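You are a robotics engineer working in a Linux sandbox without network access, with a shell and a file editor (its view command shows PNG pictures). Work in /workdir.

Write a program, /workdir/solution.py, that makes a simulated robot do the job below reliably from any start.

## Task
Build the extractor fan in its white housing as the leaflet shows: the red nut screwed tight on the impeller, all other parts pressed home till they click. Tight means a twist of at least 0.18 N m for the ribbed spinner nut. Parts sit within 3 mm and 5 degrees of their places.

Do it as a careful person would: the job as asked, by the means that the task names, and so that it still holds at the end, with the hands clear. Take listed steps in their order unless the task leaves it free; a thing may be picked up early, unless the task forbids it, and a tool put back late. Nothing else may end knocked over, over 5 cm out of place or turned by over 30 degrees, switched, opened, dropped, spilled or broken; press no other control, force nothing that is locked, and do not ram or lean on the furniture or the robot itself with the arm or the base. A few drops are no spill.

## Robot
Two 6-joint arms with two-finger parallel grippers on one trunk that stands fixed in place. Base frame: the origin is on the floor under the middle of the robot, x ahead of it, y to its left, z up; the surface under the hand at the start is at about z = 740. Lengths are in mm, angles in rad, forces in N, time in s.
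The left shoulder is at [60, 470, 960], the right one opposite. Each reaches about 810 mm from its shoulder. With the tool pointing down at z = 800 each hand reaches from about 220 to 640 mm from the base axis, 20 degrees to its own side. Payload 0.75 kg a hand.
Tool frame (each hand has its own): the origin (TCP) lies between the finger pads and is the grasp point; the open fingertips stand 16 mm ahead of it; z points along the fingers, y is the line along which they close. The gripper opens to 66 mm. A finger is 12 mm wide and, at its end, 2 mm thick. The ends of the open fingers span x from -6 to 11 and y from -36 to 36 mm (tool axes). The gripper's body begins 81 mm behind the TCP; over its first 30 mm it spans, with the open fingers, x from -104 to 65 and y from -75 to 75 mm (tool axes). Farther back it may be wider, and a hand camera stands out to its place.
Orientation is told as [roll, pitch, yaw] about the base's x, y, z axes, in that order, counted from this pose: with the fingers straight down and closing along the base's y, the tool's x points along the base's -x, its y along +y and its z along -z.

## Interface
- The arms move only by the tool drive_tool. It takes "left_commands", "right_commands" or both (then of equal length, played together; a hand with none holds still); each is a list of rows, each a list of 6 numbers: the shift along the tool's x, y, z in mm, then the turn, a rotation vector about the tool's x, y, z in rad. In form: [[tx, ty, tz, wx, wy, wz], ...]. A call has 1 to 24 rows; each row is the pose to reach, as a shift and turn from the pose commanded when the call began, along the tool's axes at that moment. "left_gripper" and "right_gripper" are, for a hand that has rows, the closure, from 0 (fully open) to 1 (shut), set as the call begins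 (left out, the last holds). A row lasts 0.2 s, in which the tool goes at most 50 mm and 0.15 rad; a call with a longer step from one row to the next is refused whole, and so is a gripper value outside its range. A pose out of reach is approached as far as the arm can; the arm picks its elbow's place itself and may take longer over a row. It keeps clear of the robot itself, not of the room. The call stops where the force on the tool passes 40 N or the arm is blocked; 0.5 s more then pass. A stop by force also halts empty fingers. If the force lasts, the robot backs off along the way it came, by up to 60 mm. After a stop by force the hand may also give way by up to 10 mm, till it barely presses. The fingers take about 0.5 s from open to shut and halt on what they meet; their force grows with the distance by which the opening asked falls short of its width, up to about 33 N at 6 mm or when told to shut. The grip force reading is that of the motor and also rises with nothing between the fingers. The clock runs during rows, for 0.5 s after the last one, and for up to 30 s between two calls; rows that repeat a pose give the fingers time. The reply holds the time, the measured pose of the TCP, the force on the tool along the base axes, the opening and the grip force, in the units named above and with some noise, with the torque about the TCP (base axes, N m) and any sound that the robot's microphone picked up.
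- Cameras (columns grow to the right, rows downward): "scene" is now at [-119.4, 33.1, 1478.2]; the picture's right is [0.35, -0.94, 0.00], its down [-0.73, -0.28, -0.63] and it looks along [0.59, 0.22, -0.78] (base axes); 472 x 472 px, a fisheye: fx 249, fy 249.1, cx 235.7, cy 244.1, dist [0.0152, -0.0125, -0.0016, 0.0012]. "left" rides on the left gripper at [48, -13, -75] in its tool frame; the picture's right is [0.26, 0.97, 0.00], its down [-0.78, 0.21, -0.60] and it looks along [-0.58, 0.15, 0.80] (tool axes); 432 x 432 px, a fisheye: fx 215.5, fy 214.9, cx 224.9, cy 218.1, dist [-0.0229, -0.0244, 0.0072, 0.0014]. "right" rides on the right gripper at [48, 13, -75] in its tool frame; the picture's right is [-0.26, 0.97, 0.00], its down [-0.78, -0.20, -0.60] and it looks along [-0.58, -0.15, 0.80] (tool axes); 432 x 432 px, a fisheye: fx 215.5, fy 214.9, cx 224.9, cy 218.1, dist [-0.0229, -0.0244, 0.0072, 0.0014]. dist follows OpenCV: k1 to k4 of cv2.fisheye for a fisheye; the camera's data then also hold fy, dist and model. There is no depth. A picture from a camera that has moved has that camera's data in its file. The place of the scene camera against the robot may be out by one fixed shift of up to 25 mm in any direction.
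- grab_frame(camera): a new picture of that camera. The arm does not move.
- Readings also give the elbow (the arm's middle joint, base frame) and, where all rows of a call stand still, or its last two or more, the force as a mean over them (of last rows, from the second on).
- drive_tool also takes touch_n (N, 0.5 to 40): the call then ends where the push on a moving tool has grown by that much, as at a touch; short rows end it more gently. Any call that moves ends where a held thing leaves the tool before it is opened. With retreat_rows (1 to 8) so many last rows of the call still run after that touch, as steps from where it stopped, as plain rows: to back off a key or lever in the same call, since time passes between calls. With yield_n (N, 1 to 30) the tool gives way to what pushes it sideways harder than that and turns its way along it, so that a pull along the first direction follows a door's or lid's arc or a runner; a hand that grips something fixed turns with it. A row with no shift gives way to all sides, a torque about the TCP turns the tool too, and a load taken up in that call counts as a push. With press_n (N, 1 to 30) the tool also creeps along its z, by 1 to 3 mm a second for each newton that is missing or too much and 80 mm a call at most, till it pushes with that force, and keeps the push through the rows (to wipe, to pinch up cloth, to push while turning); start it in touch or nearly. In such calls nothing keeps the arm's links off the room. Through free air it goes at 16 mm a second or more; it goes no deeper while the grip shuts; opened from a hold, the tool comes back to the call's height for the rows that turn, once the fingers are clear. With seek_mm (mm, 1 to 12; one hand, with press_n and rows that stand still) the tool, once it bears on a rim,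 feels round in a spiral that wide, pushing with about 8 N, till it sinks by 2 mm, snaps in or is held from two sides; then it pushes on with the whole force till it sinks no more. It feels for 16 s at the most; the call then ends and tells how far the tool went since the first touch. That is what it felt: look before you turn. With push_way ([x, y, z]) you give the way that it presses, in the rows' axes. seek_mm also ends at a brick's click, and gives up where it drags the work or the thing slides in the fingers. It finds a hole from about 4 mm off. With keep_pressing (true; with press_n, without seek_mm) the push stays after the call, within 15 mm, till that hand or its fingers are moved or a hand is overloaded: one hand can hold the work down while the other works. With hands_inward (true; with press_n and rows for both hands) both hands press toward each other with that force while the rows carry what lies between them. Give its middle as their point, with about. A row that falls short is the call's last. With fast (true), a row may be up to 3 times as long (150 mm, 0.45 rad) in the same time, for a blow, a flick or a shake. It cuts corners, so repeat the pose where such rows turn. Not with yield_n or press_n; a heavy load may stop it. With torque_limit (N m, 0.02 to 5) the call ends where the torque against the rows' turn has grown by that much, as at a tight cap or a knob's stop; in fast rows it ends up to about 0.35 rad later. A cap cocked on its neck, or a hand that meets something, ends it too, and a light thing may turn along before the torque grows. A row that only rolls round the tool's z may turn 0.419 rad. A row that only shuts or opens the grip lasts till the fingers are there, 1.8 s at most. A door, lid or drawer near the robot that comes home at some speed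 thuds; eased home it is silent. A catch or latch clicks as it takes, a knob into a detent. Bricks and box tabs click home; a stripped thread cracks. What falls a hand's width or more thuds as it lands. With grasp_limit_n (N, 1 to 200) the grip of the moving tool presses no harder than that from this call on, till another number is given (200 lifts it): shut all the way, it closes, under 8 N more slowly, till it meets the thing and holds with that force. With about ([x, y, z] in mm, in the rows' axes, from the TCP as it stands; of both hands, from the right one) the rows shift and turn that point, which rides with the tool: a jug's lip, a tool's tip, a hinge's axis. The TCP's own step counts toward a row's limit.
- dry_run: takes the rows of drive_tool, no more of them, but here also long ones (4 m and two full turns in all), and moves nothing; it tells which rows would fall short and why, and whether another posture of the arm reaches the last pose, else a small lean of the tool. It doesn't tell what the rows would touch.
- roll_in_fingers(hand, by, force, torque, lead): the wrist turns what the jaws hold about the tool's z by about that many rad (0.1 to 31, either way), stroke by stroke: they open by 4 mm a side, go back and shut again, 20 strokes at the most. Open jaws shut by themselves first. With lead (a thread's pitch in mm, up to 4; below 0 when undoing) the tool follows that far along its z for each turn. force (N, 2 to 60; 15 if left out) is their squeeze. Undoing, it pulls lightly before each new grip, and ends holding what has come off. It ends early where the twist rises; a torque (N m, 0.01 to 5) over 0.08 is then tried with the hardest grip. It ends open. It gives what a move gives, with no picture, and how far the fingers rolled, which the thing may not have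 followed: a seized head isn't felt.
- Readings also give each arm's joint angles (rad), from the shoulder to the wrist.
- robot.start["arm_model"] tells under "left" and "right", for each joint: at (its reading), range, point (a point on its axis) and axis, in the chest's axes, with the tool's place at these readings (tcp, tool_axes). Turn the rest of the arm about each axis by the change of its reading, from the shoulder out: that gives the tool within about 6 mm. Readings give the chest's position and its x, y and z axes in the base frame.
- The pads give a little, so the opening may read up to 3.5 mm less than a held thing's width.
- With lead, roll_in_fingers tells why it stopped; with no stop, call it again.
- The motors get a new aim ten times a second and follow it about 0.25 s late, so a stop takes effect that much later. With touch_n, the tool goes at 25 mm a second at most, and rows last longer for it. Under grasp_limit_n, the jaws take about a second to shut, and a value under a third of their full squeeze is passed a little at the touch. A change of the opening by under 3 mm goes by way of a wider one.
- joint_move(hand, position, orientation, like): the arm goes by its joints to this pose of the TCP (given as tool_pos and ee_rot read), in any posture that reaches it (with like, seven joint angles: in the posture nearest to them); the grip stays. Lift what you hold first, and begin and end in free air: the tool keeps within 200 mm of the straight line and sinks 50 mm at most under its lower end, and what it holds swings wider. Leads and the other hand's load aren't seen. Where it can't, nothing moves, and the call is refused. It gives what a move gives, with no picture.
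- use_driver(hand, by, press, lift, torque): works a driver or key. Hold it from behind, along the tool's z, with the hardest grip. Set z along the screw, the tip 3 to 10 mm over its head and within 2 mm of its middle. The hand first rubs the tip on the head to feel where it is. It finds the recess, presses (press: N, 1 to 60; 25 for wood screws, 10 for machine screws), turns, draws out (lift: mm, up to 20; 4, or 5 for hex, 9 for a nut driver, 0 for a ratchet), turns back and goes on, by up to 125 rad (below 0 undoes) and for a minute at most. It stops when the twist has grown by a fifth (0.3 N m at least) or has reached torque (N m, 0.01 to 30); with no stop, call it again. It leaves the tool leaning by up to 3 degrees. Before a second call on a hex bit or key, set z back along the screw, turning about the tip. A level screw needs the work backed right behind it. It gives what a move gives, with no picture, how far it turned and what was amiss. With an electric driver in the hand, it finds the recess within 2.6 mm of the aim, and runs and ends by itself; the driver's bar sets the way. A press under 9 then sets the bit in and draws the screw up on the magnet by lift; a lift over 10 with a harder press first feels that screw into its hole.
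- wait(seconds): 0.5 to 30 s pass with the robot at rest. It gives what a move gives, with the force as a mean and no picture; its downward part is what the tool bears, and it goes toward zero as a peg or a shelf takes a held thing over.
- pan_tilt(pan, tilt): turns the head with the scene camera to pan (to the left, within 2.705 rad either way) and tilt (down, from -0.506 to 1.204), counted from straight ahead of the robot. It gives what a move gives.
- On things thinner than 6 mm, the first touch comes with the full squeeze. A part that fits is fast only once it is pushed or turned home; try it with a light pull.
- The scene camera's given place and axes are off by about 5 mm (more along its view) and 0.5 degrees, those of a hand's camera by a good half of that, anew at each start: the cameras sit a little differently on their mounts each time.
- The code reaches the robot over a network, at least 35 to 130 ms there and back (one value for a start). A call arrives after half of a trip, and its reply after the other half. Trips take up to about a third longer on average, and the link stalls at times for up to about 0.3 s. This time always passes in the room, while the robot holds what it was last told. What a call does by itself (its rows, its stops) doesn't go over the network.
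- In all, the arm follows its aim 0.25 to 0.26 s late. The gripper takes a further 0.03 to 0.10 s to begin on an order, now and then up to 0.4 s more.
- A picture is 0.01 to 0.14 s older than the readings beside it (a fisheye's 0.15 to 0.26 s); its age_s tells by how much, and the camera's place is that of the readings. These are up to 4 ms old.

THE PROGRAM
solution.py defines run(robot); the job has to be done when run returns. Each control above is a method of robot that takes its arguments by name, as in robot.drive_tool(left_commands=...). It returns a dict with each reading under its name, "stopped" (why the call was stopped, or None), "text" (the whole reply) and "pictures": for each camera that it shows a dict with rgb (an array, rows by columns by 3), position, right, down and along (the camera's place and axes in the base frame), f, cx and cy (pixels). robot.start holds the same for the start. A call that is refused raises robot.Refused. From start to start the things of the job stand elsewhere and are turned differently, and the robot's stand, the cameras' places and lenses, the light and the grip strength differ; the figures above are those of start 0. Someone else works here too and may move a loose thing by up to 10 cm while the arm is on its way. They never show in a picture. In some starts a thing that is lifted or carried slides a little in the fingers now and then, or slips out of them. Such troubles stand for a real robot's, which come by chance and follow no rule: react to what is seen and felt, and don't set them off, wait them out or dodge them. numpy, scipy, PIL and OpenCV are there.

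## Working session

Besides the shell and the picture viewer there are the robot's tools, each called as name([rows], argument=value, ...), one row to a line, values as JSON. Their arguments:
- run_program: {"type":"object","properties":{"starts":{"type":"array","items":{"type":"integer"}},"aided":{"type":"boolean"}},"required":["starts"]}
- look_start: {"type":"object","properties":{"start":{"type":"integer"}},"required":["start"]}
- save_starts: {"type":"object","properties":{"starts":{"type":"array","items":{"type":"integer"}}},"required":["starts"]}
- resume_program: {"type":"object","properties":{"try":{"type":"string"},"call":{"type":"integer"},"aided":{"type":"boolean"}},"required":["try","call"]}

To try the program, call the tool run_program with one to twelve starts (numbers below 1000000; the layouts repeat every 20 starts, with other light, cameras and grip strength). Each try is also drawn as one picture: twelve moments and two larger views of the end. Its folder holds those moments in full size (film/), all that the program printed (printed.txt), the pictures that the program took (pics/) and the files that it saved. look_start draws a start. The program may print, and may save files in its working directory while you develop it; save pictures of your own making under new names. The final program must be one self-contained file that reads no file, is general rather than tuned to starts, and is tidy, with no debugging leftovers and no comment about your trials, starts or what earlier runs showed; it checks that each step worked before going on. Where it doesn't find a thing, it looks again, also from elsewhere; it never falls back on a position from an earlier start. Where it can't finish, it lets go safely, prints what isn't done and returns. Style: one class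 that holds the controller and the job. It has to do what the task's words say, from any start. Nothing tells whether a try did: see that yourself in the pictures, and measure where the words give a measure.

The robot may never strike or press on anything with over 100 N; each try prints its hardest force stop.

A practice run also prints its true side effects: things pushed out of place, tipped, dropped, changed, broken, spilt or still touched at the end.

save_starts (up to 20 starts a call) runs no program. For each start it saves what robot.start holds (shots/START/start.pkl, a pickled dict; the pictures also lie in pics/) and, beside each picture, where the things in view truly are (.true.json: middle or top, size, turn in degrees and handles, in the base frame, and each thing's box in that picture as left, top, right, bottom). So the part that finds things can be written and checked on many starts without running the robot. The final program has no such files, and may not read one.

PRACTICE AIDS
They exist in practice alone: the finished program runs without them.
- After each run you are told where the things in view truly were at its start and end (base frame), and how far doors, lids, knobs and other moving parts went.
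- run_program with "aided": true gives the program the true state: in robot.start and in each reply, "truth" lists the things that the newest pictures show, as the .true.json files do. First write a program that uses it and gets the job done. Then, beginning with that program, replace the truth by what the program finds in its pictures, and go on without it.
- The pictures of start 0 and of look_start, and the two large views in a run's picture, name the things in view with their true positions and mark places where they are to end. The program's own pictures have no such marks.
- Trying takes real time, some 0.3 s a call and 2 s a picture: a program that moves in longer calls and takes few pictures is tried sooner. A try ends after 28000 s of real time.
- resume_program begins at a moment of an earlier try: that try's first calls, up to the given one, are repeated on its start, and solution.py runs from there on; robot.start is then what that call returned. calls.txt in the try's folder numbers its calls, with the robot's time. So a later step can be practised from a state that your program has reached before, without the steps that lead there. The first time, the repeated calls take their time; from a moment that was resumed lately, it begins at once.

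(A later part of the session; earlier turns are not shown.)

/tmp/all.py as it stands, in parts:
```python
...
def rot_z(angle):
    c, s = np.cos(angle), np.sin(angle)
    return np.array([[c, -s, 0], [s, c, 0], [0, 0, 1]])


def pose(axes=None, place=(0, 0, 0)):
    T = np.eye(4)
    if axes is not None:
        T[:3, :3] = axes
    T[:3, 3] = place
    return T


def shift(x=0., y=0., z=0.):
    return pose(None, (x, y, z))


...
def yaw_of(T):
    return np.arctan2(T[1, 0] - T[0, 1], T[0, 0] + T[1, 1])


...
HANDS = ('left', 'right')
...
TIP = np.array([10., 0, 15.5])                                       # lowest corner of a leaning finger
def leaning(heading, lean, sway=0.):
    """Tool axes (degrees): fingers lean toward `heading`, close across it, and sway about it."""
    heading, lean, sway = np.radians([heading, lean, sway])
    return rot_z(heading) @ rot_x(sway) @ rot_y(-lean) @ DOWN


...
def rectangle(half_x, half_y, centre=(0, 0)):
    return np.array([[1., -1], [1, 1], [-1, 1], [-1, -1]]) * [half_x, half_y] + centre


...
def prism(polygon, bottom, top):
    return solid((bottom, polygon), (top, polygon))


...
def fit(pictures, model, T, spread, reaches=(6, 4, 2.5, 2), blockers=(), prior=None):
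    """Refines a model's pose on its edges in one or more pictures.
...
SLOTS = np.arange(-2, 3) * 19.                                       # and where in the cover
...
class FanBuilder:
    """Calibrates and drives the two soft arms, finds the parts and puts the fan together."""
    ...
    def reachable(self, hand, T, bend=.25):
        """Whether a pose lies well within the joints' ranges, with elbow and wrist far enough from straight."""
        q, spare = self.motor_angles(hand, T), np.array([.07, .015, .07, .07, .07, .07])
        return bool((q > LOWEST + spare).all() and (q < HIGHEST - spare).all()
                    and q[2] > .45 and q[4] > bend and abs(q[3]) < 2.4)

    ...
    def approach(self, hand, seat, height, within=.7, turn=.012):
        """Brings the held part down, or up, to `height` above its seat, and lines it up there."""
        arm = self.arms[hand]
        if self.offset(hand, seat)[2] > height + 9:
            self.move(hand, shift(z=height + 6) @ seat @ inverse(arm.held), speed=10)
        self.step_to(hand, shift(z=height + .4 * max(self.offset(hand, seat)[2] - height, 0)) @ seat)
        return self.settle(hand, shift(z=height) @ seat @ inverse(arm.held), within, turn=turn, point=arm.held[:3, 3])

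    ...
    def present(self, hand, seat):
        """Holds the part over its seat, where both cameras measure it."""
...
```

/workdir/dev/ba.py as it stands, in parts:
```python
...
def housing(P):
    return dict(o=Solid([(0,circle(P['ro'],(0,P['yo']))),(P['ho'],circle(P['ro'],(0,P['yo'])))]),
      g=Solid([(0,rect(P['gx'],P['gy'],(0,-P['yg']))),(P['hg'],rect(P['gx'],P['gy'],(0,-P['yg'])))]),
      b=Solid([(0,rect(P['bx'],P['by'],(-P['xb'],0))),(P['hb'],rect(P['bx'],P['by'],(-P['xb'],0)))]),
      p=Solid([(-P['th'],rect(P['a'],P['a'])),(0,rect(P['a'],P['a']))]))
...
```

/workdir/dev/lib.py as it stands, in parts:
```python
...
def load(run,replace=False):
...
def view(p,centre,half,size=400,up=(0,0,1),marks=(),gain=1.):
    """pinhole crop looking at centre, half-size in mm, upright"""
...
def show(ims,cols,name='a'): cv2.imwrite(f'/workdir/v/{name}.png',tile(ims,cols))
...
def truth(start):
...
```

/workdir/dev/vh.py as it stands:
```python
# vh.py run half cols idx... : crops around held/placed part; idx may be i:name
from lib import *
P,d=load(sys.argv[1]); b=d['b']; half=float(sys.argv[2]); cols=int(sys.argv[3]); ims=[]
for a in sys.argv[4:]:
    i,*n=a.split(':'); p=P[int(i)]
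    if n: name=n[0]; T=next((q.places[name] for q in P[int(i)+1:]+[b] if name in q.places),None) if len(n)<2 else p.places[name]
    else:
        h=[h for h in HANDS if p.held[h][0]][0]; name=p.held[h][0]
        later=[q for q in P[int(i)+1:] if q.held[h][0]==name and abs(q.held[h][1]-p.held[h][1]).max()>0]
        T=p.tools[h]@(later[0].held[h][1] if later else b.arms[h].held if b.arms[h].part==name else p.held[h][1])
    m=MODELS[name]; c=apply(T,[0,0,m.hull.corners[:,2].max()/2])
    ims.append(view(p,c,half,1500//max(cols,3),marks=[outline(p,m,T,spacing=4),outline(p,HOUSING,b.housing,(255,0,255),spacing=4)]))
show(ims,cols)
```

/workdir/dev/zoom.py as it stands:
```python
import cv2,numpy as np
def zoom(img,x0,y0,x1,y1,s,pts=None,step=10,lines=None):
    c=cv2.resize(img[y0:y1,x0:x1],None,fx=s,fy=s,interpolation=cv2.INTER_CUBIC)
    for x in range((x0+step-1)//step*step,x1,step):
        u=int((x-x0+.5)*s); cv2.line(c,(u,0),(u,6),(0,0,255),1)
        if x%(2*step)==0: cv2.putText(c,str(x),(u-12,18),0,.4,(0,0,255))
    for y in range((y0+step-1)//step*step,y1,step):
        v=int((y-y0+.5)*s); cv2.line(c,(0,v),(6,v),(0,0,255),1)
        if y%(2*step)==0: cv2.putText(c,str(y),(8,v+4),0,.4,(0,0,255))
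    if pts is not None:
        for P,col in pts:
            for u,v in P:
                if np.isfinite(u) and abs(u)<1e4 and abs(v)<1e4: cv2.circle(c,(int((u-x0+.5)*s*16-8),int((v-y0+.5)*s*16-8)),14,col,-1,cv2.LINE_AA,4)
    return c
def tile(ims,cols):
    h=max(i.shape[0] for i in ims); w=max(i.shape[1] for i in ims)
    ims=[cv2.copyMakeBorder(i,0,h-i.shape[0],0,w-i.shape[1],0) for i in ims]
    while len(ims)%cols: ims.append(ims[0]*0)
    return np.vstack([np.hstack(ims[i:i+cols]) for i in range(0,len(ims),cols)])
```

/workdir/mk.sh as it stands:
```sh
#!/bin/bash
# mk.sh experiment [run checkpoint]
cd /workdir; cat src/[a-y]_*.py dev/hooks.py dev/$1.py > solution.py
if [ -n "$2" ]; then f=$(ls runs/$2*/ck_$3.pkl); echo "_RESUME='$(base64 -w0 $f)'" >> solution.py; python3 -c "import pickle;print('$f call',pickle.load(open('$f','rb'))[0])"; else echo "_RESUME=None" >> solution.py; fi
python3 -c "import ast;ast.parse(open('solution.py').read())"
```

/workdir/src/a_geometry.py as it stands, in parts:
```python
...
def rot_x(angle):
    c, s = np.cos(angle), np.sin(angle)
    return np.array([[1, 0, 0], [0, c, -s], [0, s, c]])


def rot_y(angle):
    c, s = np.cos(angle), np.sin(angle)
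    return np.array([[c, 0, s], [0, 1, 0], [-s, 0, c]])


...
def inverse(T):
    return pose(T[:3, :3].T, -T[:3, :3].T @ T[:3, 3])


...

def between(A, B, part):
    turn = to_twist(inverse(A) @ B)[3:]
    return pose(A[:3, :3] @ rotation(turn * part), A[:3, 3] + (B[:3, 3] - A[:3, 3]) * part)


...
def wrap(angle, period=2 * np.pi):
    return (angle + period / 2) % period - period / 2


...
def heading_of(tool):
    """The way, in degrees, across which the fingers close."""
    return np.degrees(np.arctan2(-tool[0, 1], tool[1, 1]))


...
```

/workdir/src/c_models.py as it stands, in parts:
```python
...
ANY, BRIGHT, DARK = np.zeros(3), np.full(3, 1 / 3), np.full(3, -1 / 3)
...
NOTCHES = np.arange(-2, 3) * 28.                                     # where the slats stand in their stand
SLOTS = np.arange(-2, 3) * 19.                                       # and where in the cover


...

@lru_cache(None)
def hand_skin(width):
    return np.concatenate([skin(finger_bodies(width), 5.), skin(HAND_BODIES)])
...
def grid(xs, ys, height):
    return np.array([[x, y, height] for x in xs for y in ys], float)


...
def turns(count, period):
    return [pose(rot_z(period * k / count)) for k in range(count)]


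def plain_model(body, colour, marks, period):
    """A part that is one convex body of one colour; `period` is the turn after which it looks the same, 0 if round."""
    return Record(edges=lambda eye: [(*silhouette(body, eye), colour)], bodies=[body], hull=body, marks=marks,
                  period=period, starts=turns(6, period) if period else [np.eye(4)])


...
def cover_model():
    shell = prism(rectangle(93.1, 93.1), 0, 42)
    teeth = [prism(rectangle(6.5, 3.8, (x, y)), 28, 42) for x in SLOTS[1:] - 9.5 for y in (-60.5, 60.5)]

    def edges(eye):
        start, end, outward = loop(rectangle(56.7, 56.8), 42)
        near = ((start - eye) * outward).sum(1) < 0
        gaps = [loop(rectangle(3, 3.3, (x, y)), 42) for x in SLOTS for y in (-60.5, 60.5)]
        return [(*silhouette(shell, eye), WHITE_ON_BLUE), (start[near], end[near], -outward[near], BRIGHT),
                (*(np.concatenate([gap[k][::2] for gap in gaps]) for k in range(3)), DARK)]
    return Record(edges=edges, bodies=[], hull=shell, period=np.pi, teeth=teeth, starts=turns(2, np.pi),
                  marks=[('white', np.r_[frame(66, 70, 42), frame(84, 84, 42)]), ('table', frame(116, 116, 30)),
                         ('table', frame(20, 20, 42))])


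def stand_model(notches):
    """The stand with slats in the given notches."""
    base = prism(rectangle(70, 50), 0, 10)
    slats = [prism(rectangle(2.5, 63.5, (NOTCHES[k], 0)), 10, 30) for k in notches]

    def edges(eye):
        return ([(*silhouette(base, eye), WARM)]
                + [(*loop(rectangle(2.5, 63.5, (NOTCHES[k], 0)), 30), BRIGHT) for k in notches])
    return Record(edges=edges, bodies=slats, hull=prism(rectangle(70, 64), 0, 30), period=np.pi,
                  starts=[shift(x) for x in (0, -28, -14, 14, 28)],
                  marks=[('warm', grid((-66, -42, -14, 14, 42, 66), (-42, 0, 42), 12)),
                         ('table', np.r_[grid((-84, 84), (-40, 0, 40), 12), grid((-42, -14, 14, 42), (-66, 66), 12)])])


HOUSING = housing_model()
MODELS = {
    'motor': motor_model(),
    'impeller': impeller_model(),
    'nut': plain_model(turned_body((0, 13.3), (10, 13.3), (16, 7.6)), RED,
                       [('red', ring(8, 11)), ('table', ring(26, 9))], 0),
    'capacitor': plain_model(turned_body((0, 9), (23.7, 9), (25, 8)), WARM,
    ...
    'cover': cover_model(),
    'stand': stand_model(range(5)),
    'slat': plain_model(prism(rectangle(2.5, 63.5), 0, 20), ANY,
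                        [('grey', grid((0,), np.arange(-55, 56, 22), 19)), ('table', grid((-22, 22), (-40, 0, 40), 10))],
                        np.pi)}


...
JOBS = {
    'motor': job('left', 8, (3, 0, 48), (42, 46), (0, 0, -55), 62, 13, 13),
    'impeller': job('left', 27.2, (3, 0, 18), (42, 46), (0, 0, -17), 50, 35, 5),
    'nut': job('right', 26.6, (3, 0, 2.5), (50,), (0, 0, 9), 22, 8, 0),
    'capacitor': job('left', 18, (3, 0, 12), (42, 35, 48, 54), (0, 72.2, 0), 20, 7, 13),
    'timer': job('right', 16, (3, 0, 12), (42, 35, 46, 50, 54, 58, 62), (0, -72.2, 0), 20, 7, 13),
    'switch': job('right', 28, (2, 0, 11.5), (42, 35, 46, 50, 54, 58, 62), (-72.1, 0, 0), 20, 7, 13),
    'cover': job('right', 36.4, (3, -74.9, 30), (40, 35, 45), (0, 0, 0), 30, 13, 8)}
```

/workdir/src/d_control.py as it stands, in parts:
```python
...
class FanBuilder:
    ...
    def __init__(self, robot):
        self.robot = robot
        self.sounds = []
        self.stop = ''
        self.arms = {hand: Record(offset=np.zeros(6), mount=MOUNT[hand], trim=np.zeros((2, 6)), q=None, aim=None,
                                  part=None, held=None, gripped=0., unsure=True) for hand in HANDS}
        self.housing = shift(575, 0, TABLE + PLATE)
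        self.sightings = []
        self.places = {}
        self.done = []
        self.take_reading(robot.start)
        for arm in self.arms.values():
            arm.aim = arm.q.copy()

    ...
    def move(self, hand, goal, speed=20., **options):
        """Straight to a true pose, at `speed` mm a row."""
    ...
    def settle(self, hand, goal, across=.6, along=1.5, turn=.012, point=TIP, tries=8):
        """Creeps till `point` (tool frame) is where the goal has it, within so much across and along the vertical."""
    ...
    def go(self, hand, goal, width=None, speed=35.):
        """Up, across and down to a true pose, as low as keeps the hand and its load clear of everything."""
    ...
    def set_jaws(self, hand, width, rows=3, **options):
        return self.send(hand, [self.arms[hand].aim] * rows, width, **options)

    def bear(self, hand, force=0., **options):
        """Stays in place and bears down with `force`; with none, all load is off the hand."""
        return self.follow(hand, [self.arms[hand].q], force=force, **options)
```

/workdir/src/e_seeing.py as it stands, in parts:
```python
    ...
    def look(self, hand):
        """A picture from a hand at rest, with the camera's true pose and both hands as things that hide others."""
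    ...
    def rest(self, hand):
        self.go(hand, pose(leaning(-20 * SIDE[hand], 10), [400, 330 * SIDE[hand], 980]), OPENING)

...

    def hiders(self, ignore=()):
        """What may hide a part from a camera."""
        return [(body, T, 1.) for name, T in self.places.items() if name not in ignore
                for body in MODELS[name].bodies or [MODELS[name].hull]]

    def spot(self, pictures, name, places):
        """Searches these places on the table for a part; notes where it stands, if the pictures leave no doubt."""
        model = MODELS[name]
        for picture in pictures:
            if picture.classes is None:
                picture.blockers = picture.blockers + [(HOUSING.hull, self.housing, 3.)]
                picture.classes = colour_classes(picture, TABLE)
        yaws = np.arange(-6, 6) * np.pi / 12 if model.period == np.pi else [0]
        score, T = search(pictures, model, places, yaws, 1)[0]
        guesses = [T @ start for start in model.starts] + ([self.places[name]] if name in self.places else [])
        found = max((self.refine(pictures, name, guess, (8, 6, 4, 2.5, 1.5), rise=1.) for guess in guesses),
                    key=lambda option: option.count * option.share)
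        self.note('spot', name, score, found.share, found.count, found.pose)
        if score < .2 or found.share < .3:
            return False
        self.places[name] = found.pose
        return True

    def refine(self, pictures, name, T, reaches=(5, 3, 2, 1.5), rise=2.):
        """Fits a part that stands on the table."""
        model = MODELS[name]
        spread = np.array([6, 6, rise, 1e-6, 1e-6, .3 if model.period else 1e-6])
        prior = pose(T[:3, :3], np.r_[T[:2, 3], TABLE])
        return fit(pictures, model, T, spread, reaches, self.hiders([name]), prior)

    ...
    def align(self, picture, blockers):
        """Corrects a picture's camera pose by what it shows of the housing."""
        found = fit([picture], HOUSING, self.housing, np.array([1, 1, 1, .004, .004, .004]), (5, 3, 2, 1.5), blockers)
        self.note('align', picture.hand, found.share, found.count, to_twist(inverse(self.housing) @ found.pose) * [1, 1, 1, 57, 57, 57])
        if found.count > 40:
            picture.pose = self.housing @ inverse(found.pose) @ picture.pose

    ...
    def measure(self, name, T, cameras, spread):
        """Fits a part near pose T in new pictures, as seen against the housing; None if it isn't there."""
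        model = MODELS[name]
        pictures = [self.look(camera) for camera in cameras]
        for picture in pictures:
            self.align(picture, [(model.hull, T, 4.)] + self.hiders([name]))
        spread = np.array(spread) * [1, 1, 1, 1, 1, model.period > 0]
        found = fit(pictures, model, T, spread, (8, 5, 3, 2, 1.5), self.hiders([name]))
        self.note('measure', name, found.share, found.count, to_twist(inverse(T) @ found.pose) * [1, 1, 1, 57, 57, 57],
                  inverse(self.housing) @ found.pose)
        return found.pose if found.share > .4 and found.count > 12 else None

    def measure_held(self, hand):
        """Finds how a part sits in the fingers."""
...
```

View /workdir/v/a.png

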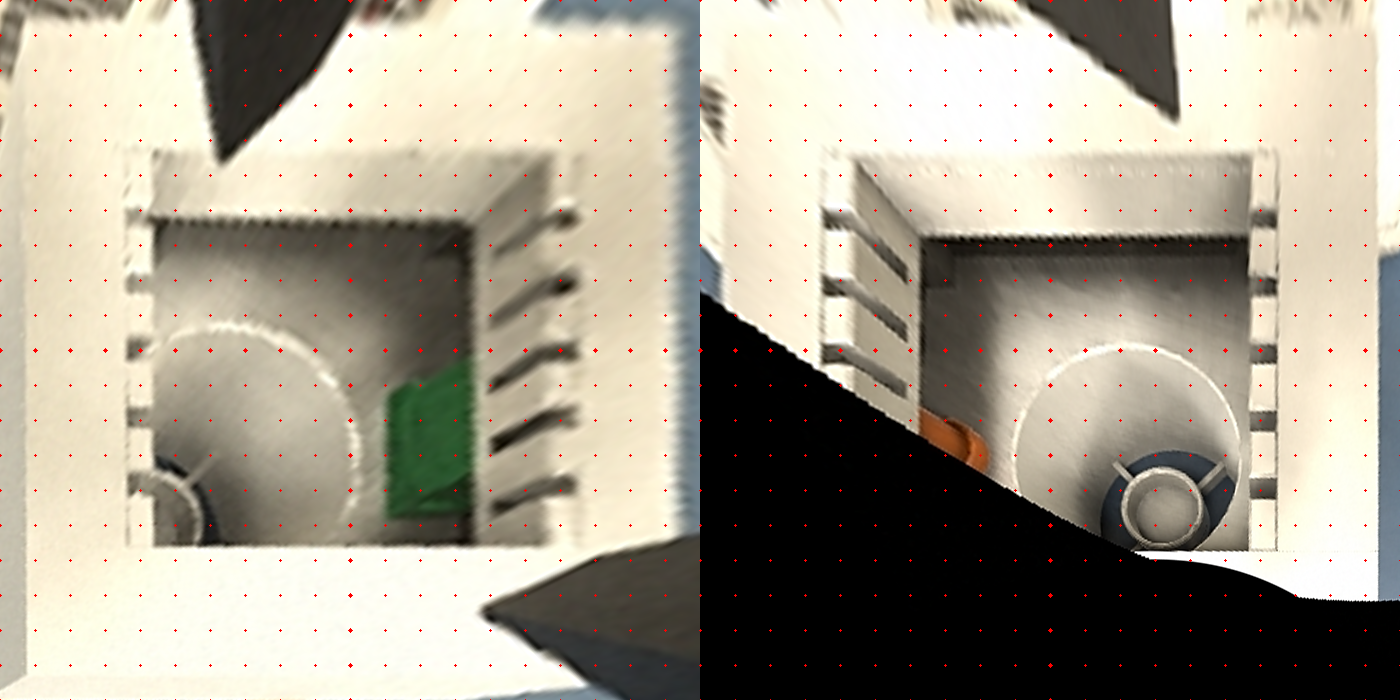

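```bash
cd /workdir && cat > dev/t13.py <<'E'
from lib import *
P,d=load('029_start0'); b=d['b']
S=b.places['stand']; print(S[:3,3])
ims=[]
for p in P:
    if p.hand=='left' and p.index in (21,22,23): ims.append(view(p,S[:3,3]+[0,0,15],100,500))
show(ims,3)
E
cd dev && python3 t13.py; ls ../runs; grep -l -i stand ../runs/*/log.txt | head -20
```

```text
[552.36 329.34 741.41]
002_start1
003_start0
004_start0
004_start1
004_start2
005_start0
006_start0
007_start0
008_start0
009_start0
010_start0
011_start17
011_start2
011_start8
011_start9
012_start0
013_start0
014_start0
015_start0
016_start0
017_start0
018_start0
019_start0
020_start0
021_start0
022_start0
023_start0
024_start0
025_start0
026_start0
027_start0
028_start0
029_start0
029_start8
../runs/012_start0/log.txt
../runs/013_start0/log.txt
../runs/014_start0/log.txt
../runs/015_start0/log.txt
../runs/016_start0/log.txt
../runs/017_start0/log.txt
../runs/018_start0/log.txt
../runs/019_start0/log.txt
../runs/020_start0/log.txt
../runs/025_start0/log.txt
../runs/026_start0/log.txt
../runs/028_start0/log.txt
../runs/029_start0/log.txt
../runs/029_start8/log.txt
```

View /workdir/v/a.png

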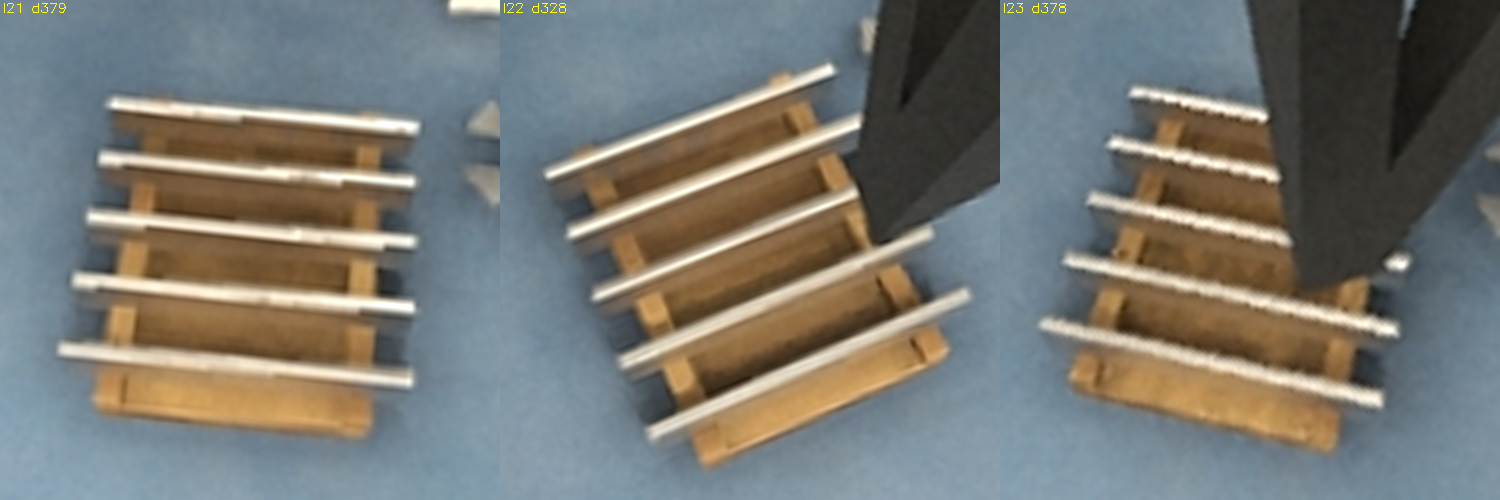

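```bash
cd /workdir && cat > dev/t14.py <<'E'
from lib import *
b=FanBuilder.__new__(FanBuilder); b.arms={h:Record(offset=np.zeros(6)) for h in HANDS}; b.housing=shift(578,0,805)
def need(T,lean,along,z=10,rise=25):
    for sway in range(0,30):
        ax=leaning(-90,lean,sway*S); G=T@pose(ax,np.array([0,along,z])-ax@TIP)
        if b.reachable('left',G) and b.reachable('left',shift(z=rise)@G): return sway
    return 99
S=1 if (leaning(-90,40,10)[:,2])[0]>0 else -1
print('sign',S)
for x in SLOTS:
    print('slot',x,' | '.join(' '.join('%2d'%need(b.housing@shift(x,0,29),lean,al) for al in (0,15,30,45)) for lean in (30,38,46,52,58)))
for s in range(20):
    t=truth(s)
    for k in (0,2,4):
        if 'slat%d'%k in t and (k==4 or s in (1,2,9)):
            T=t['slat%d'%k]; print('%2d %d %3.0f %3.0f y%3.0f'%(s,k,*T[:2,3],np.degrees(yaw_of(T))),' | '.join(' '.join('%2d'%need(T,lean,al) for al in (0,15,30,45)) for lean in (30,38,46,52,58)))
E
cd dev && python3 t14.py; grep -h "calibrated" ../runs/0*/log.txt | awk '{print $4,$5,$6,$7,$8}' | awk 'NR%18==0' | head -30
```

```text
sign 1
slot -38.0  6  2  0  0 |  0  0  0  0 |  0  0  0  0 |  0  0  0  0 |  0  0  0  0
slot -19.0 11  8  5  2 |  5  2  0  0 |  0  0  0  0 |  0  0  0  0 |  0  0  0  0
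slot 0.0 17 14 10  7 | 11  8  5  2 |  6  3  0  0 |  2  0  0  0 |  0  0  0  0
slot 19.0 23 19 16 13 | 17 14 11  8 | 13  9  6  3 | 10  6  3  0 |  7  4  0  0
slot 38.0 28 25 22 19 | 24 20 17 14 | 20 16 13 10 | 17 14 11  7 | 17 13  9  6
 0 4 614 336 y  5  0  0  0  0 |  0  0  0  0 |  0  0  0  0 |  0  0  0  0 |  0  0  0  0
 1 0 536 336 y 27  0  0  0  0 |  0  0  0  0 |  0  0  0  0 |  0  0  0  0 |  0  0  0  0
 1 2 586 361 y 27  0  0  0  0 |  0  0  0  0 |  0  0  0  0 |  0  0  0  0 |  0  0  0  0
 1 4 635 387 y 27  0  0  0  0 |  0  0  0  0 |  0  0  0  0 |  0  0  0  0 |  0  0  0  0
 2 0 555 383 y-31  0  0  0  0 |  0  0  0  0 |  0  0  2  6 |  1  5 11 17 | 11 18 27 99
 2 2 603 355 y-31  0  3  5  8 |  6  9 13 17 | 15 20 26 99 | 28 99 99 99 | 99 99 99 99
 2 4 651 326 y-31 18 21 24 27 | 27 99 99 99 | 99 99 99 99 | 99 99 99 99 | 99 99 99 99
 3 4 603 330 y-13  0  0  0  0 |  0  0  0  0 |  0  0  0  1 |  0  2  4  6 |  6  8 11 14
 4 4 628 345 y-25  5  7  9 12 | 11 14 16 20 | 20 24 28 99 | 99 99 99 99 | 99 99 99 99
 5 4 649 414 y 32  0  0  0  0 |  0  0  0  0 |  0  0  0  0 |  0  0  0  0 |  0  0  0  0
 6 4 654 389 y 10  0  0  0  0 |  0  0  0  0 |  0  0  0  0 |  0  0  0  0 |  0  0  0  0
 7 4 517 360 y 13  0  0  0  0 |  0  0  0  0 |  0  0  0  0 |  0  0  0  0 |  0  0  0  0
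 8 4 661 370 y -1  2  3  3  3 |  4  4  5  6 |  7  8  9 10 | 12 13 14 15 | 19 21 22 25
 9 0 565 393 y -9  0  0  0  0 |  0  0  0  0 |  0  0  0  0 |  0  0  0  0 |  0  0  0  0
 9 2 620 384 y -9  0  0  0  0 |  0  0  0  0 |  0  2  3  5 |  4  6  9 11 | 11 14 17 21
 9 4 675 375 y -9 11 12 13 14 | 15 17 18 20 | 23 25 27 99 | 99 99 99 99 | 99 99 99 99
10 4 529 379 y 23  0  0  0  0 |  0  0  0  0 |  0  0  0  0 |  0  0  0  0 |  0  0  0  0
11 4 509 326 y -3  0  0  0  0 |  0  0  0  0 |  0  0  0  0 |  0  0  0  0 |  0  0  0  0
12 4 586 327 y-21  0  0  0  0 |  0  0  0  0 |  0  0  2  4 |  2  5  8 11 |  9 13 17 22
13 4 553 369 y 25  0  0  0  0 |  0  0  0  0 |  0  0  0  0 |  0  0  0  0 |  0  0  0  0
14 4 659 394 y  3  0  0  0  0 |  1  1  2  2 |  4  4  5  5 |  7  8  9 10 | 13 14 15 17
15 4 543 351 y 20  0  0  0  0 |  0  0  0  0 |  0  0  0  0 |  0  0  0  0 |  0  0  0  0
16 4 547 346 y 21  0  0  0  0 |  0  0  0  0 |  0  0  0  0 |  0  0  0  0 |  0  0  0  0
17 4 555 397 y 12  0  0  0  0 |  0  0  0  0 |  0  0  0  0 |  0  0  0  0 |  0  0  0  0
18 4 523 341 y-19  0  0  0  0 |  0  0  0  0 |  0  0  0  0 |  0  0  0  0 |  0  0  0  0
19 4 615 330 y-24  1  3  4  6 |  5  7 10 12 | 12 15 19 22 | 21 25 99 99 | 99 99 99 99
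[ 9.28 -0.21 -1.41 -0.01]
[-2.57 -8.45 -0.49 -0.01] [
[15.42 -3.71 -0.33 -0.02] [
[ 2.21 1.42 -0.38 -0.01]
[-2.93 -5.65 1.96 -0. ]
[-2.83 -5.43 2.47 -0. ]
[-3.07 -5.35 2.33 -0. ]
[-2.87 -5.74 2.55 -0. ]
[10.08 -0.86 0.27 0. ]
```

```bash
cd /workdir && cat > dev/t14.py <<'E'
from lib import *
b=FanBuilder.__new__(FanBuilder); b.arms={h:Record(offset=np.zeros(6)) for h in HANDS}; b.housing=shift(580,0,805)
def need(T,lean,along,z=10,rise=25):
    for sway in sorted(range(-24,25,2),key=abs):
        ax=leaning(-90,lean,sway); G=T@pose(ax,np.array([0,along,z])-ax@TIP)
        if b.reachable('left',G) and b.reachable('left',shift(z=rise)@G): return sway
    return 99
opts=list(product((22,30,38,46,52,58),(0,15,30,48)))
SL={(k,o):need(b.housing@shift(SLOTS[k],0,29),*o) for k in range(5) for o in opts}
for s in range(20):
    t=truth(s); row=[]
    for k in range(5):
        if 'slat%d'%k not in t: row.append('?'); continue
        T=t['slat%d'%k]
        best=min((abs(a:=need(T@pose(rot_z(f*np.pi)),*o))+abs(SL[4-k,o])+o[1]/12,f,*o,a,SL[4-k,o]) for o in opts for f in (0,1))
        row.append('f%d l%d a%2d s%3d,%2d'%best[1:])
    print('%2d'%s,' | '.join(row))
E
cd dev && python3 t14.py
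```

```text
 0 f0 l58 a48 s  0, 6 | f0 l52 a48 s  0, 0 | f0 l58 a 0 s  0, 0 | f0 l46 a 0 s  0, 0 | f0 l38 a 0 s  0, 0
 1 f0 l58 a48 s  0, 6 | f0 l52 a48 s  0, 0 | f0 l58 a 0 s  0, 0 | f0 l46 a 0 s  0, 0 | f0 l38 a 0 s  0, 0
 2 f1 l58 a48 s  0, 6 | f1 l52 a48 s  0, 0 | f1 l58 a 0 s  0, 0 | f1 l46 a 0 s  0, 0 | f1 l38 a 0 s  0, 0
 3 f0 l58 a48 s  0, 6 | f0 l52 a48 s  0, 0 | f0 l58 a 0 s  0, 0 | f0 l46 a 0 s  0, 0 | f0 l38 a 0 s  0, 0
 4 f1 l58 a48 s  0, 6 | f1 l52 a48 s  0, 0 | f1 l58 a 0 s  0, 0 | f1 l46 a 0 s  0, 0 | f1 l38 a 0 s  0, 0
 5 f0 l58 a48 s  0, 6 | f0 l52 a48 s  0, 0 | f0 l58 a 0 s  0, 0 | f0 l46 a 0 s  0, 0 | f0 l38 a 0 s  0, 0
 6 f0 l58 a48 s  0, 6 | f0 l52 a48 s  0, 0 | f0 l58 a 0 s  0, 0 | f0 l46 a 0 s  0, 0 | f0 l38 a 0 s  0, 0
 7 f0 l58 a48 s  0, 6 | f0 l52 a48 s  0, 0 | f0 l58 a 0 s  0, 0 | f0 l46 a 0 s  0, 0 | f0 l38 a 0 s  0, 0
 8 f0 l58 a48 s  0, 6 | f0 l52 a48 s  0, 0 | f0 l58 a 0 s  0, 0 | f0 l46 a 0 s  0, 0 | f0 l38 a 0 s  4, 0
 9 f0 l58 a48 s  0, 6 | f0 l52 a48 s  0, 0 | f1 l38 a48 s  0, 2 | f1 l46 a 0 s-10, 0 | f0 l38 a 0 s 16, 0
10 f0 l58 a48 s  0, 6 | f0 l52 a48 s  0, 0 | f0 l58 a 0 s  0, 0 | f0 l46 a 0 s  0, 0 | f0 l38 a 0 s  0, 0
11 f0 l58 a48 s  0, 6 | f0 l52 a48 s  0, 0 | f0 l58 a 0 s  0, 0 | f0 l46 a 0 s  0, 0 | f0 l38 a 0 s  0, 0
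12 f0 l58 a48 s  0, 6 | f0 l52 a48 s  0, 0 | f0 l58 a 0 s  0, 0 | f0 l46 a 0 s  0, 0 | f0 l38 a 0 s  0, 0
13 f0 l58 a48 s  0, 6 | f0 l52 a48 s  0, 0 | f0 l58 a 0 s  0, 0 | f0 l46 a 0 s  0, 0 | f0 l38 a 0 s  0, 0
14 f0 l58 a48 s  0, 6 | f0 l52 a48 s  0, 0 | f0 l58 a 0 s  0, 0 | f0 l46 a 0 s  0, 0 | f0 l38 a 0 s  2, 0
15 f0 l58 a48 s  0, 6 | f0 l52 a48 s  0, 0 | f0 l58 a 0 s  0, 0 | f0 l46 a 0 s  0, 0 | f0 l38 a 0 s  0, 0
16 f0 l58 a48 s  0, 6 | f0 l52 a48 s  0, 0 | f0 l58 a 0 s  0, 0 | f0 l46 a 0 s  0, 0 | f0 l38 a 0 s  0, 0
17 f0 l58 a48 s  0, 6 | f0 l52 a48 s  0, 0 | f0 l58 a 0 s  0, 0 | f0 l46 a 0 s  0, 0 | f0 l38 a 0 s  0, 0
18 f0 l58 a48 s  0, 6 | f0 l52 a48 s  0, 0 | f0 l58 a 0 s  0, 0 | f0 l46 a 0 s  0, 0 | f0 l38 a 0 s  0, 0
19 f0 l58 a48 s  0, 6 | f0 l52 a48 s  0, 0 | f1 l58 a 0 s  0, 0 | f1 l46 a 0 s  0, 0 | f1 l38 a 0 s  0, 0
```

```bash
cd /workdir && python3 - <<'E'
import re
p='src/c_models.py'; s=open(p).read()
s=s.replace('''def stand_model(notches):''','''@lru_cache(None)
def stand_model(notches):''')
s=s.replace('''    'stand': stand_model(range(5)),
    'slat': plain_model(prism(rectangle(2.5, 63.5), 0, 20), ANY,
                        [('grey', grid((0,), np.arange(-55, 56, 22), 19)), ('table', grid((-22, 22), (-40, 0, 40), 10))],
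                        np.pi)}
''','''    'stand': stand_model((0, 1, 2, 3, 4)),
    **dict.fromkeys(SLATS, plain_model(prism(rectangle(2.5, 63.5), 0, 20), ANY, [], np.pi))}
''')
s=s.replace('''SLOTS = np.arange(-2, 3) * 19.                                       # and where in the cover
''','''SLOTS = np.arange(2, -3, -1) * 19.                                   # and where in the cover
SLATS = tuple(f'{order} slat' for order in ('first', 'second', 'third', 'fourth', 'fifth'))
''')
s=s.replace("for x in SLOTS[1:] - 9.5 for","for x in SLOTS[1:] + 9.5 for")
s=s.replace('''(0, 0, 0), 30, 13, 8)}''','''(0, 0, 0), 30, 13, 8),
    **{name: job('left', 5, (0, 0, 10), (58, 52, 46, 38, 30, 22), (x, 0, 29), 24, 13, 0)
       for name, x in zip(SLATS, SLOTS)}}''')
open(p,'w').write(s)
p='src/d_control.py'; s=open(p).read()
s=s.replace('''        self.done = []
''','''        self.stock = (0, 1, 2, 3, 4)
        self.done = []
''')
open(p,'w').write(s)
p='src/e_seeing.py'; s=open(p).read()
s=s.replace('''    def hiders(self''','''    def model(self, name):
        return stand_model(self.stock) if name == 'stand' else MODELS[name]

    def hiders(self''')
s=s.replace('''leave no doubt."""
        model = MODELS[name]''','''leave no doubt."""
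        model = self.model(name)''')
s=s.replace('''stands on the table."""
        model = MODELS[name]''','''stands on the table."""
        model = self.model(name)''')
s=s.replace('''        """Corrects a picture's camera pose by what it shows of the housing."""
        found = fit([picture], HOUSING, self.housing, np.array([1, 1, 1, .004, .004, .004]), (5, 3, 2, 1.5), blockers)
''','''        """Corrects a picture's camera pose by what it shows of the housing, or of the cover on it."""
        model = MODELS['cover'] if 'cover' in self.done else HOUSING
        found = fit([picture], model, self.housing, np.array([1, 1, 1, .004, .004, .004]), (5, 3, 2, 1.5), blockers)
''')
s=s.replace('''            self.align(picture, [(model.hull, T, 4.)] + self.hiders([name]))''','''            self.align(picture, [(model.hull, T, 2.)] + self.hiders([name, 'cover']))''')
s=s.replace('''(8, 5, 3, 2, 1.5), self.hiders([name]))
        self.note('measure\'''','''(8, 5, 3, 2, 1.5), self.hiders([name, 'cover']))
        self.note('measure\'''')
open(p,'w').write(s)
E
cat > src/h_slats.py <<'E'

    # ------------------------------------------------------------ the slats

    def least_sway(self, hand, slat, held, least=0):
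        """By how many degrees a held slat has to tip about its length for the hand to reach this place; or None."""
        for sway in sorted(range(-20, 21, 2), key=abs) if not least else range(least, 21):
            tool = tipped(slat, sway, 0, 10) @ inverse(held)
            if self.reachable(hand, tool) and self.reachable(hand, shift(z=25) @ tool):
                return sway

    def plan_slat(self, hand, name):
        """The grip on the next slat in the stand that needs the least tipping there and in the cover; or None."""
        job, options = JOBS[name], []
        notch = self.places['stand'] @ shift(NOTCHES[self.stock[0]], 0, 10)
        for lean, along, start in product(job.leans, (0, 15, 30, 48), turns(2, 2 * np.pi)):
            axes = leaning(-90, lean)
            held = inverse(pose(axes, job.corner + [0, along, 0] - axes @ TIP))
            sways = [self.least_sway(hand, T, held) for T in (notch @ start, self.housing @ shift(*job.seat))]
            if None not in sways:
                goal = tipped(notch @ start, sways[0], 0, 14) @ inverse(held)
                turn = abs(wrap(heading_of(goal) + 90, 360))
                options.append((abs(sways[0]) + abs(sways[1]) + along / 12 + abs(lean - 42) / 20 + turn / 90,
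                                Record(goal=goal, held=held, sway=sways[1], square=not sways[0])))
        return min(options, key=lambda option: option[0])[1] if options else None

    def pick_slat(self, hand, name):
        arm = self.arms[hand]
        grip = self.plan_slat(hand, name)
        self.go(hand, shift(z=60) @ grip.goal, 22)
        pictures = [self.look(hand)]
        found = self.refine(pictures, 'stand', self.places['stand'], (8, 5, 3, 2, 1.5))
        self.note('near', 'stand', found.share, found.count, found.pose)
        self.places['stand'] = found.pose
        grip = self.plan_slat(hand, name)
        relative = inverse(self.places['stand']) @ grip.goal
        self.move(hand, shift(z=16) @ grip.goal)
        pictures.append(self.look(hand))
        found = self.refine(pictures, 'stand', self.places['stand'])
        self.note('near', 'stand', found.share, found.count, found.pose)
        self.places['stand'] = found.pose
        self.move(hand, shift(z=4) @ found.pose @ relative, speed=10)
        self.settle(hand, found.pose @ relative, across=1., along=1., turn=.015)
        self.bear(hand, rest=0)
        self.set_jaws(hand, 0 if grip.square else 3.5, 4, grasp_limit_n=200)
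        self.note('gripped', name, arm.width, self.tool(hand))
        self.stock = self.stock[1:]
        arm.part, arm.gripped, arm.held = name, arm.width, grip.held
        self.move(hand, shift(z=30) @ self.tool(hand), speed=8)
        self.set_jaws(hand, 0, 2)
        return grip.sway
E
python3 - <<'E'
p='/workdir/src/a_geometry.py'; s=open(p).read()
s=s.replace('''def between(A''','''def tipped(T, sway, pitch, height=0.):
    """Pose T with its top tipped toward its -x and its -y end dipped (degrees), about a point at `height` in it."""
    return T @ shift(z=height) @ pose(rot_x(np.radians(pitch)) @ rot_y(-np.radians(sway))) @ shift(z=-height)


def between(A''')
open(p,'w').write(s)
E
cat > dev/e11.py <<'E'
def experiment(b):
    b.stock=(0,1,2,3,4)
    b.rest('right')
    name=SLATS[0]; hand='left'
    sway=b.pick_slat(hand,name)
    seat=b.housing@shift(*JOBS[name].seat)
    b.present(hand,tipped(seat,sway,0,10))
    b.note('checkpoint','slatover')
    b.approach(hand,tipped(seat,sway,0,10),16)
    b.measure_held(hand)
E
./mk.sh e11 029_start0 cover
```

```text
runs/029_start0/ck_cover.pkl call 332
```

resume_program(try="029_start0", call=332, aided=true)

```text
start 0: the program ran to its end; ended at 457 s after 42 calls; force stops 0; side effects: wf slat is still touched; picture: runs/030_start0/film.png
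truly, at the start (base frame, mm): fan impeller middle [629.0, 205.0, 753.0], turned -88.0 degrees; fan motor middle [433.0, 157.0, 776.0], turned -91.0 degrees; ribbed spinner nut middle [580.0, -434.0, 748.0], turned -77.0 degrees; capacitor middle [575.0, -363.0, 752.0], turned -86.0 degrees; timer module middle [680.0, -317.0, 752.0], turned -70.0 degrees; switch module middle [716.0, -268.0, 752.0], turned -90.0 degrees; fan cover middle [512.0, -214.0, 761.0], turned -115.0 degrees; grille slat middle [502.0, 326.0, 760.0], turned -85.0 degrees; grille slat middle [530.0, 329.0, 760.0], turned -85.0 degrees; grille slat middle [558.0, 331.0, 760.0], turned -85.0 degrees; grille slat middle [586.0, 333.0, 760.0], turned -85.0 degrees; grille slat middle [614.0, 336.0, 760.0], turned -85.0 degrees
truly, at the end (base frame, mm): fan impeller middle [629.0, 205.0, 753.0], turned -88.0 degrees; fan motor middle [433.0, 157.0, 776.0], turned -91.0 degrees; ribbed spinner nut middle [580.0, -434.0, 748.0], turned -77.0 degrees; capacitor middle [580.0, 73.0, 819.0], turned -50.0 degrees; timer module middle [580.0, -72.0, 819.0], turned -90.0 degrees; fan cover middle [580.0, 0.0, 827.0], turned -90.0 degrees; grille slat middle [614.0, 5.0, 880.0], turned -93.0 degrees; grille slat middle [529.0, 329.0, 760.0], turned -86.0 degrees; grille slat middle [557.0, 331.0, 760.0], turned -86.0 degrees; grille slat middle [585.0, 333.0, 760.0], turned -86.0 degrees; grille slat middle [613.0, 335.0, 760.0], turned -86.0 degrees; leaflet middle [835.0, 65.0, 873.0], turned -82.0 degrees; slat stand middle [557.0, 331.0, 748.0], turned -86.0 degrees
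```

```bash
cd /workdir && cat runs/030_start0/log.txt | cut -c1-200; cd dev; python3 vh.py 030 90 2 2 3 4 5
```

```text
403.2 c332 go right 0 T[ 400.  -330.   980.   -29.5  167.5    2.6]
406.2 c333 go left 0 T[491.9 380.3 838.1  87.6  95.2 -48.5]
411.7 c336 picture 0 left
411.7 c336 near stand 0.71 290 T[553.  331.4 741.7   0.   -0.    4.2]
414.5 c339 picture 1 left
414.5 c339 near stand 0.63 421 T[552.9 331.3 741.9   0.   -0.    4.1]
417.8 c342 settled left 2 [-0.03 -0.13  0.24 -0.26 -0.23 -0.06]
420.2 c344 gripped first slat 3.60 T[493.  383.1 778.5  88.3  95.3 -48.8]
422.8 c346 watch right 170 60 30
422.8 c346 go right 0 T[571.4 -43.7 920.2 -76.4 132.3  20.5]
427.1 c348 go left 225 T[611.6  54.5 886.1  92.8  89.4 -47.3]
439.2 c353 settled left 2 [1.59 0.08 1.07 0.21 1.13 1.21]
   truth slat 529 329 760 y-86 t0; slat 557 331 760 y-86 t0; slat 585 333 760 y-86 t0; slat 612 2 892 y-95 t26; slat 613 335 760 y-86 t0; slat stand 557 331 748 y-86 t0
441.3 c356 picture 2 right
442.5 c358 picture 3 left
442.5 c358 align right 0.75 199 [-0.64 -1.04 -0.2  -0.17 -0.08 -0.13]
442.5 c358 align left 0.60 140 [ 0.3  -0.23  1.96  0.13  0.01  0.06]
442.5 c358 measure first slat 0.45 51 [-1.01 -0.02  0.99 -1.33  3.   -0.02] T[35.3  0.  54.2 -1.5 -2.8 -1.7]
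443.7 c359 checkpoint slatover
453.9 c369 settled left 8 [ 1.18 -1.68  5.26 -0.13 -0.68 -0.03]
   truth slat 614 5 880 y-93 t30
456.0 c372 picture 4 right
457.1 c374 picture 5 left
457.1 c374 align right 0.72 185 [-0.41 -0.98 -0.29 -0.17 -0.1  -0.08]
457.1 c374 align left 0.65 153 [-1.23  1.8   0.77 -0.2   0.26  0.04]
457.1 c374 measure first slat 0.36 40 [ 1.98 -2.09 -0.22  0.4  -0.82  0.54] T[39.5  0.9 37.4  0.5 -4.   0.6]
```

View /workdir/v/a.png

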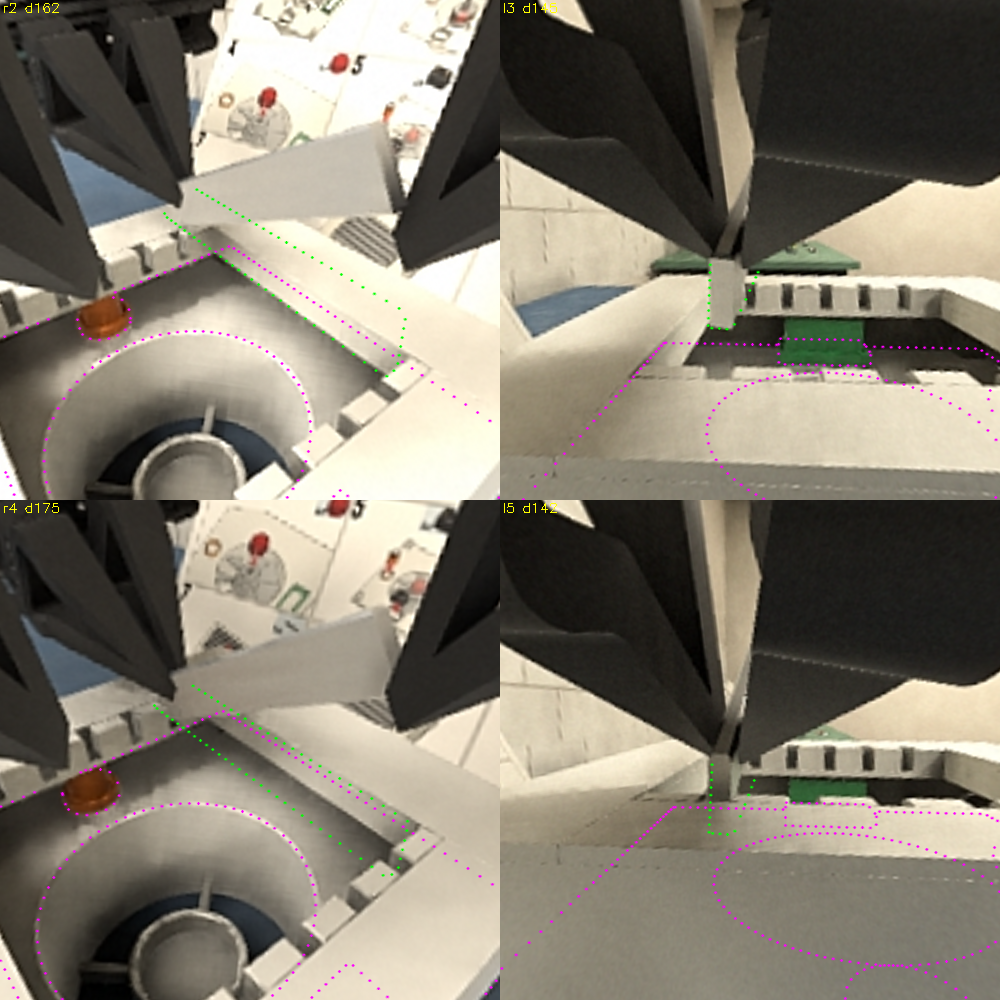

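```bash
cd /workdir && cat > dev/t13.py <<'E'
from lib import *
P,d=load('030_start0'); b=d['b']
for i,(k,kw,r) in enumerate(d['replies']):
    if k!='grab_frame' and i>9: print(i+333,k,len(kw.get('left_commands',[])),r['time'],r['left_tool_pos'],np.degrees(r['left_ee_rot']).round(0),r['left_force'],r['left_grip_width'],r['right_tool_pos'],r['stopped'])
E
cd dev; python3 t13.py | head -14
```

```text
343 drive_tool 1 418.6 [487.9, 382.9, 767.1] [ -7. -54. -79.] [-0.3, -0.1, -1.9] 22.0 [403.4, -327.3, 981.0] None
344 drive_tool 4 420.2 [488.0, 383.0, 767.2] [ -7. -54. -79.] [0.5, -0.6, 0.2] 3.6 [403.3, -327.3, 981.0] None
345 drive_tool 5 421.8 [488.3, 383.3, 796.3] [ -7. -54. -79.] [8.9, 1.0, -6.6] 3.6 [403.2, -327.4, 981.1] None
346 drive_tool 2 422.8 [488.1, 383.2, 796.4] [ -7. -54. -79.] [8.8, 1.1, -7.6] 3.6 [403.2, -327.4, 981.2] None
347 drive_tool 0 426.1 [487.3, 382.9, 797.1] [ -7. -54. -79.] [7.0, 0.8, -5.6] 3.6 [573.9, -38.7, 924.5] None
348 drive_tool 0 427.1 [487.2, 382.8, 797.2] [ -7. -54. -79.] [5.3, 1.0, -5.9] 3.6 [573.4, -38.2, 922.6] None
349 drive_tool 12 430.5 [494.6, 382.5, 1022.5] [ -7. -54. -77.] [-0.8, 0.2, -5.6] 3.6 [573.0, -38.9, 920.7] None
350 drive_tool 18 434.9 [599.8, 57.2, 983.4] [ -5. -54. -82.] [0.4, 0.7, -1.1] 3.6 [572.8, -39.1, 920.8] None
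351 drive_tool 8 437.1 [613.6, 49.6, 884.7] [  6. -57. -92.] [2.6, -0.9, 4.5] 4.0 [577.0, -43.9, 920.7] None
352 drive_tool 2 438.1 [611.5, 49.8, 874.3] [  4. -57. -91.] [4.6, -2.4, 2.8] 4.0 [577.0, -43.9, 920.8] None
353 drive_tool 2 439.2 [612.5, 51.7, 876.2] [  5. -56. -92.] [-6.8, 2.9, -5.8] 4.0 [576.8, -43.7, 921.0] None
354 drive_tool 2 440.2 [612.7, 51.8, 877.4] [  6. -56. -93.] [-17.5, 8.9, -1.1] 4.0 [576.7, -43.5, 921.2] None
355 wait 0 441.3 [613.0, 51.5, 878.8] [  6. -56. -93.] [-16.6, 6.6, -0.4] 3.6 [576.7, -43.5, 920.3] None
357 wait 0 442.5 [613.0, 51.5, 879.0] [  6. -56. -93.] [-14.4, 7.1, -0.8] 3.6 [576.6, -43.5, 920.4] None
```

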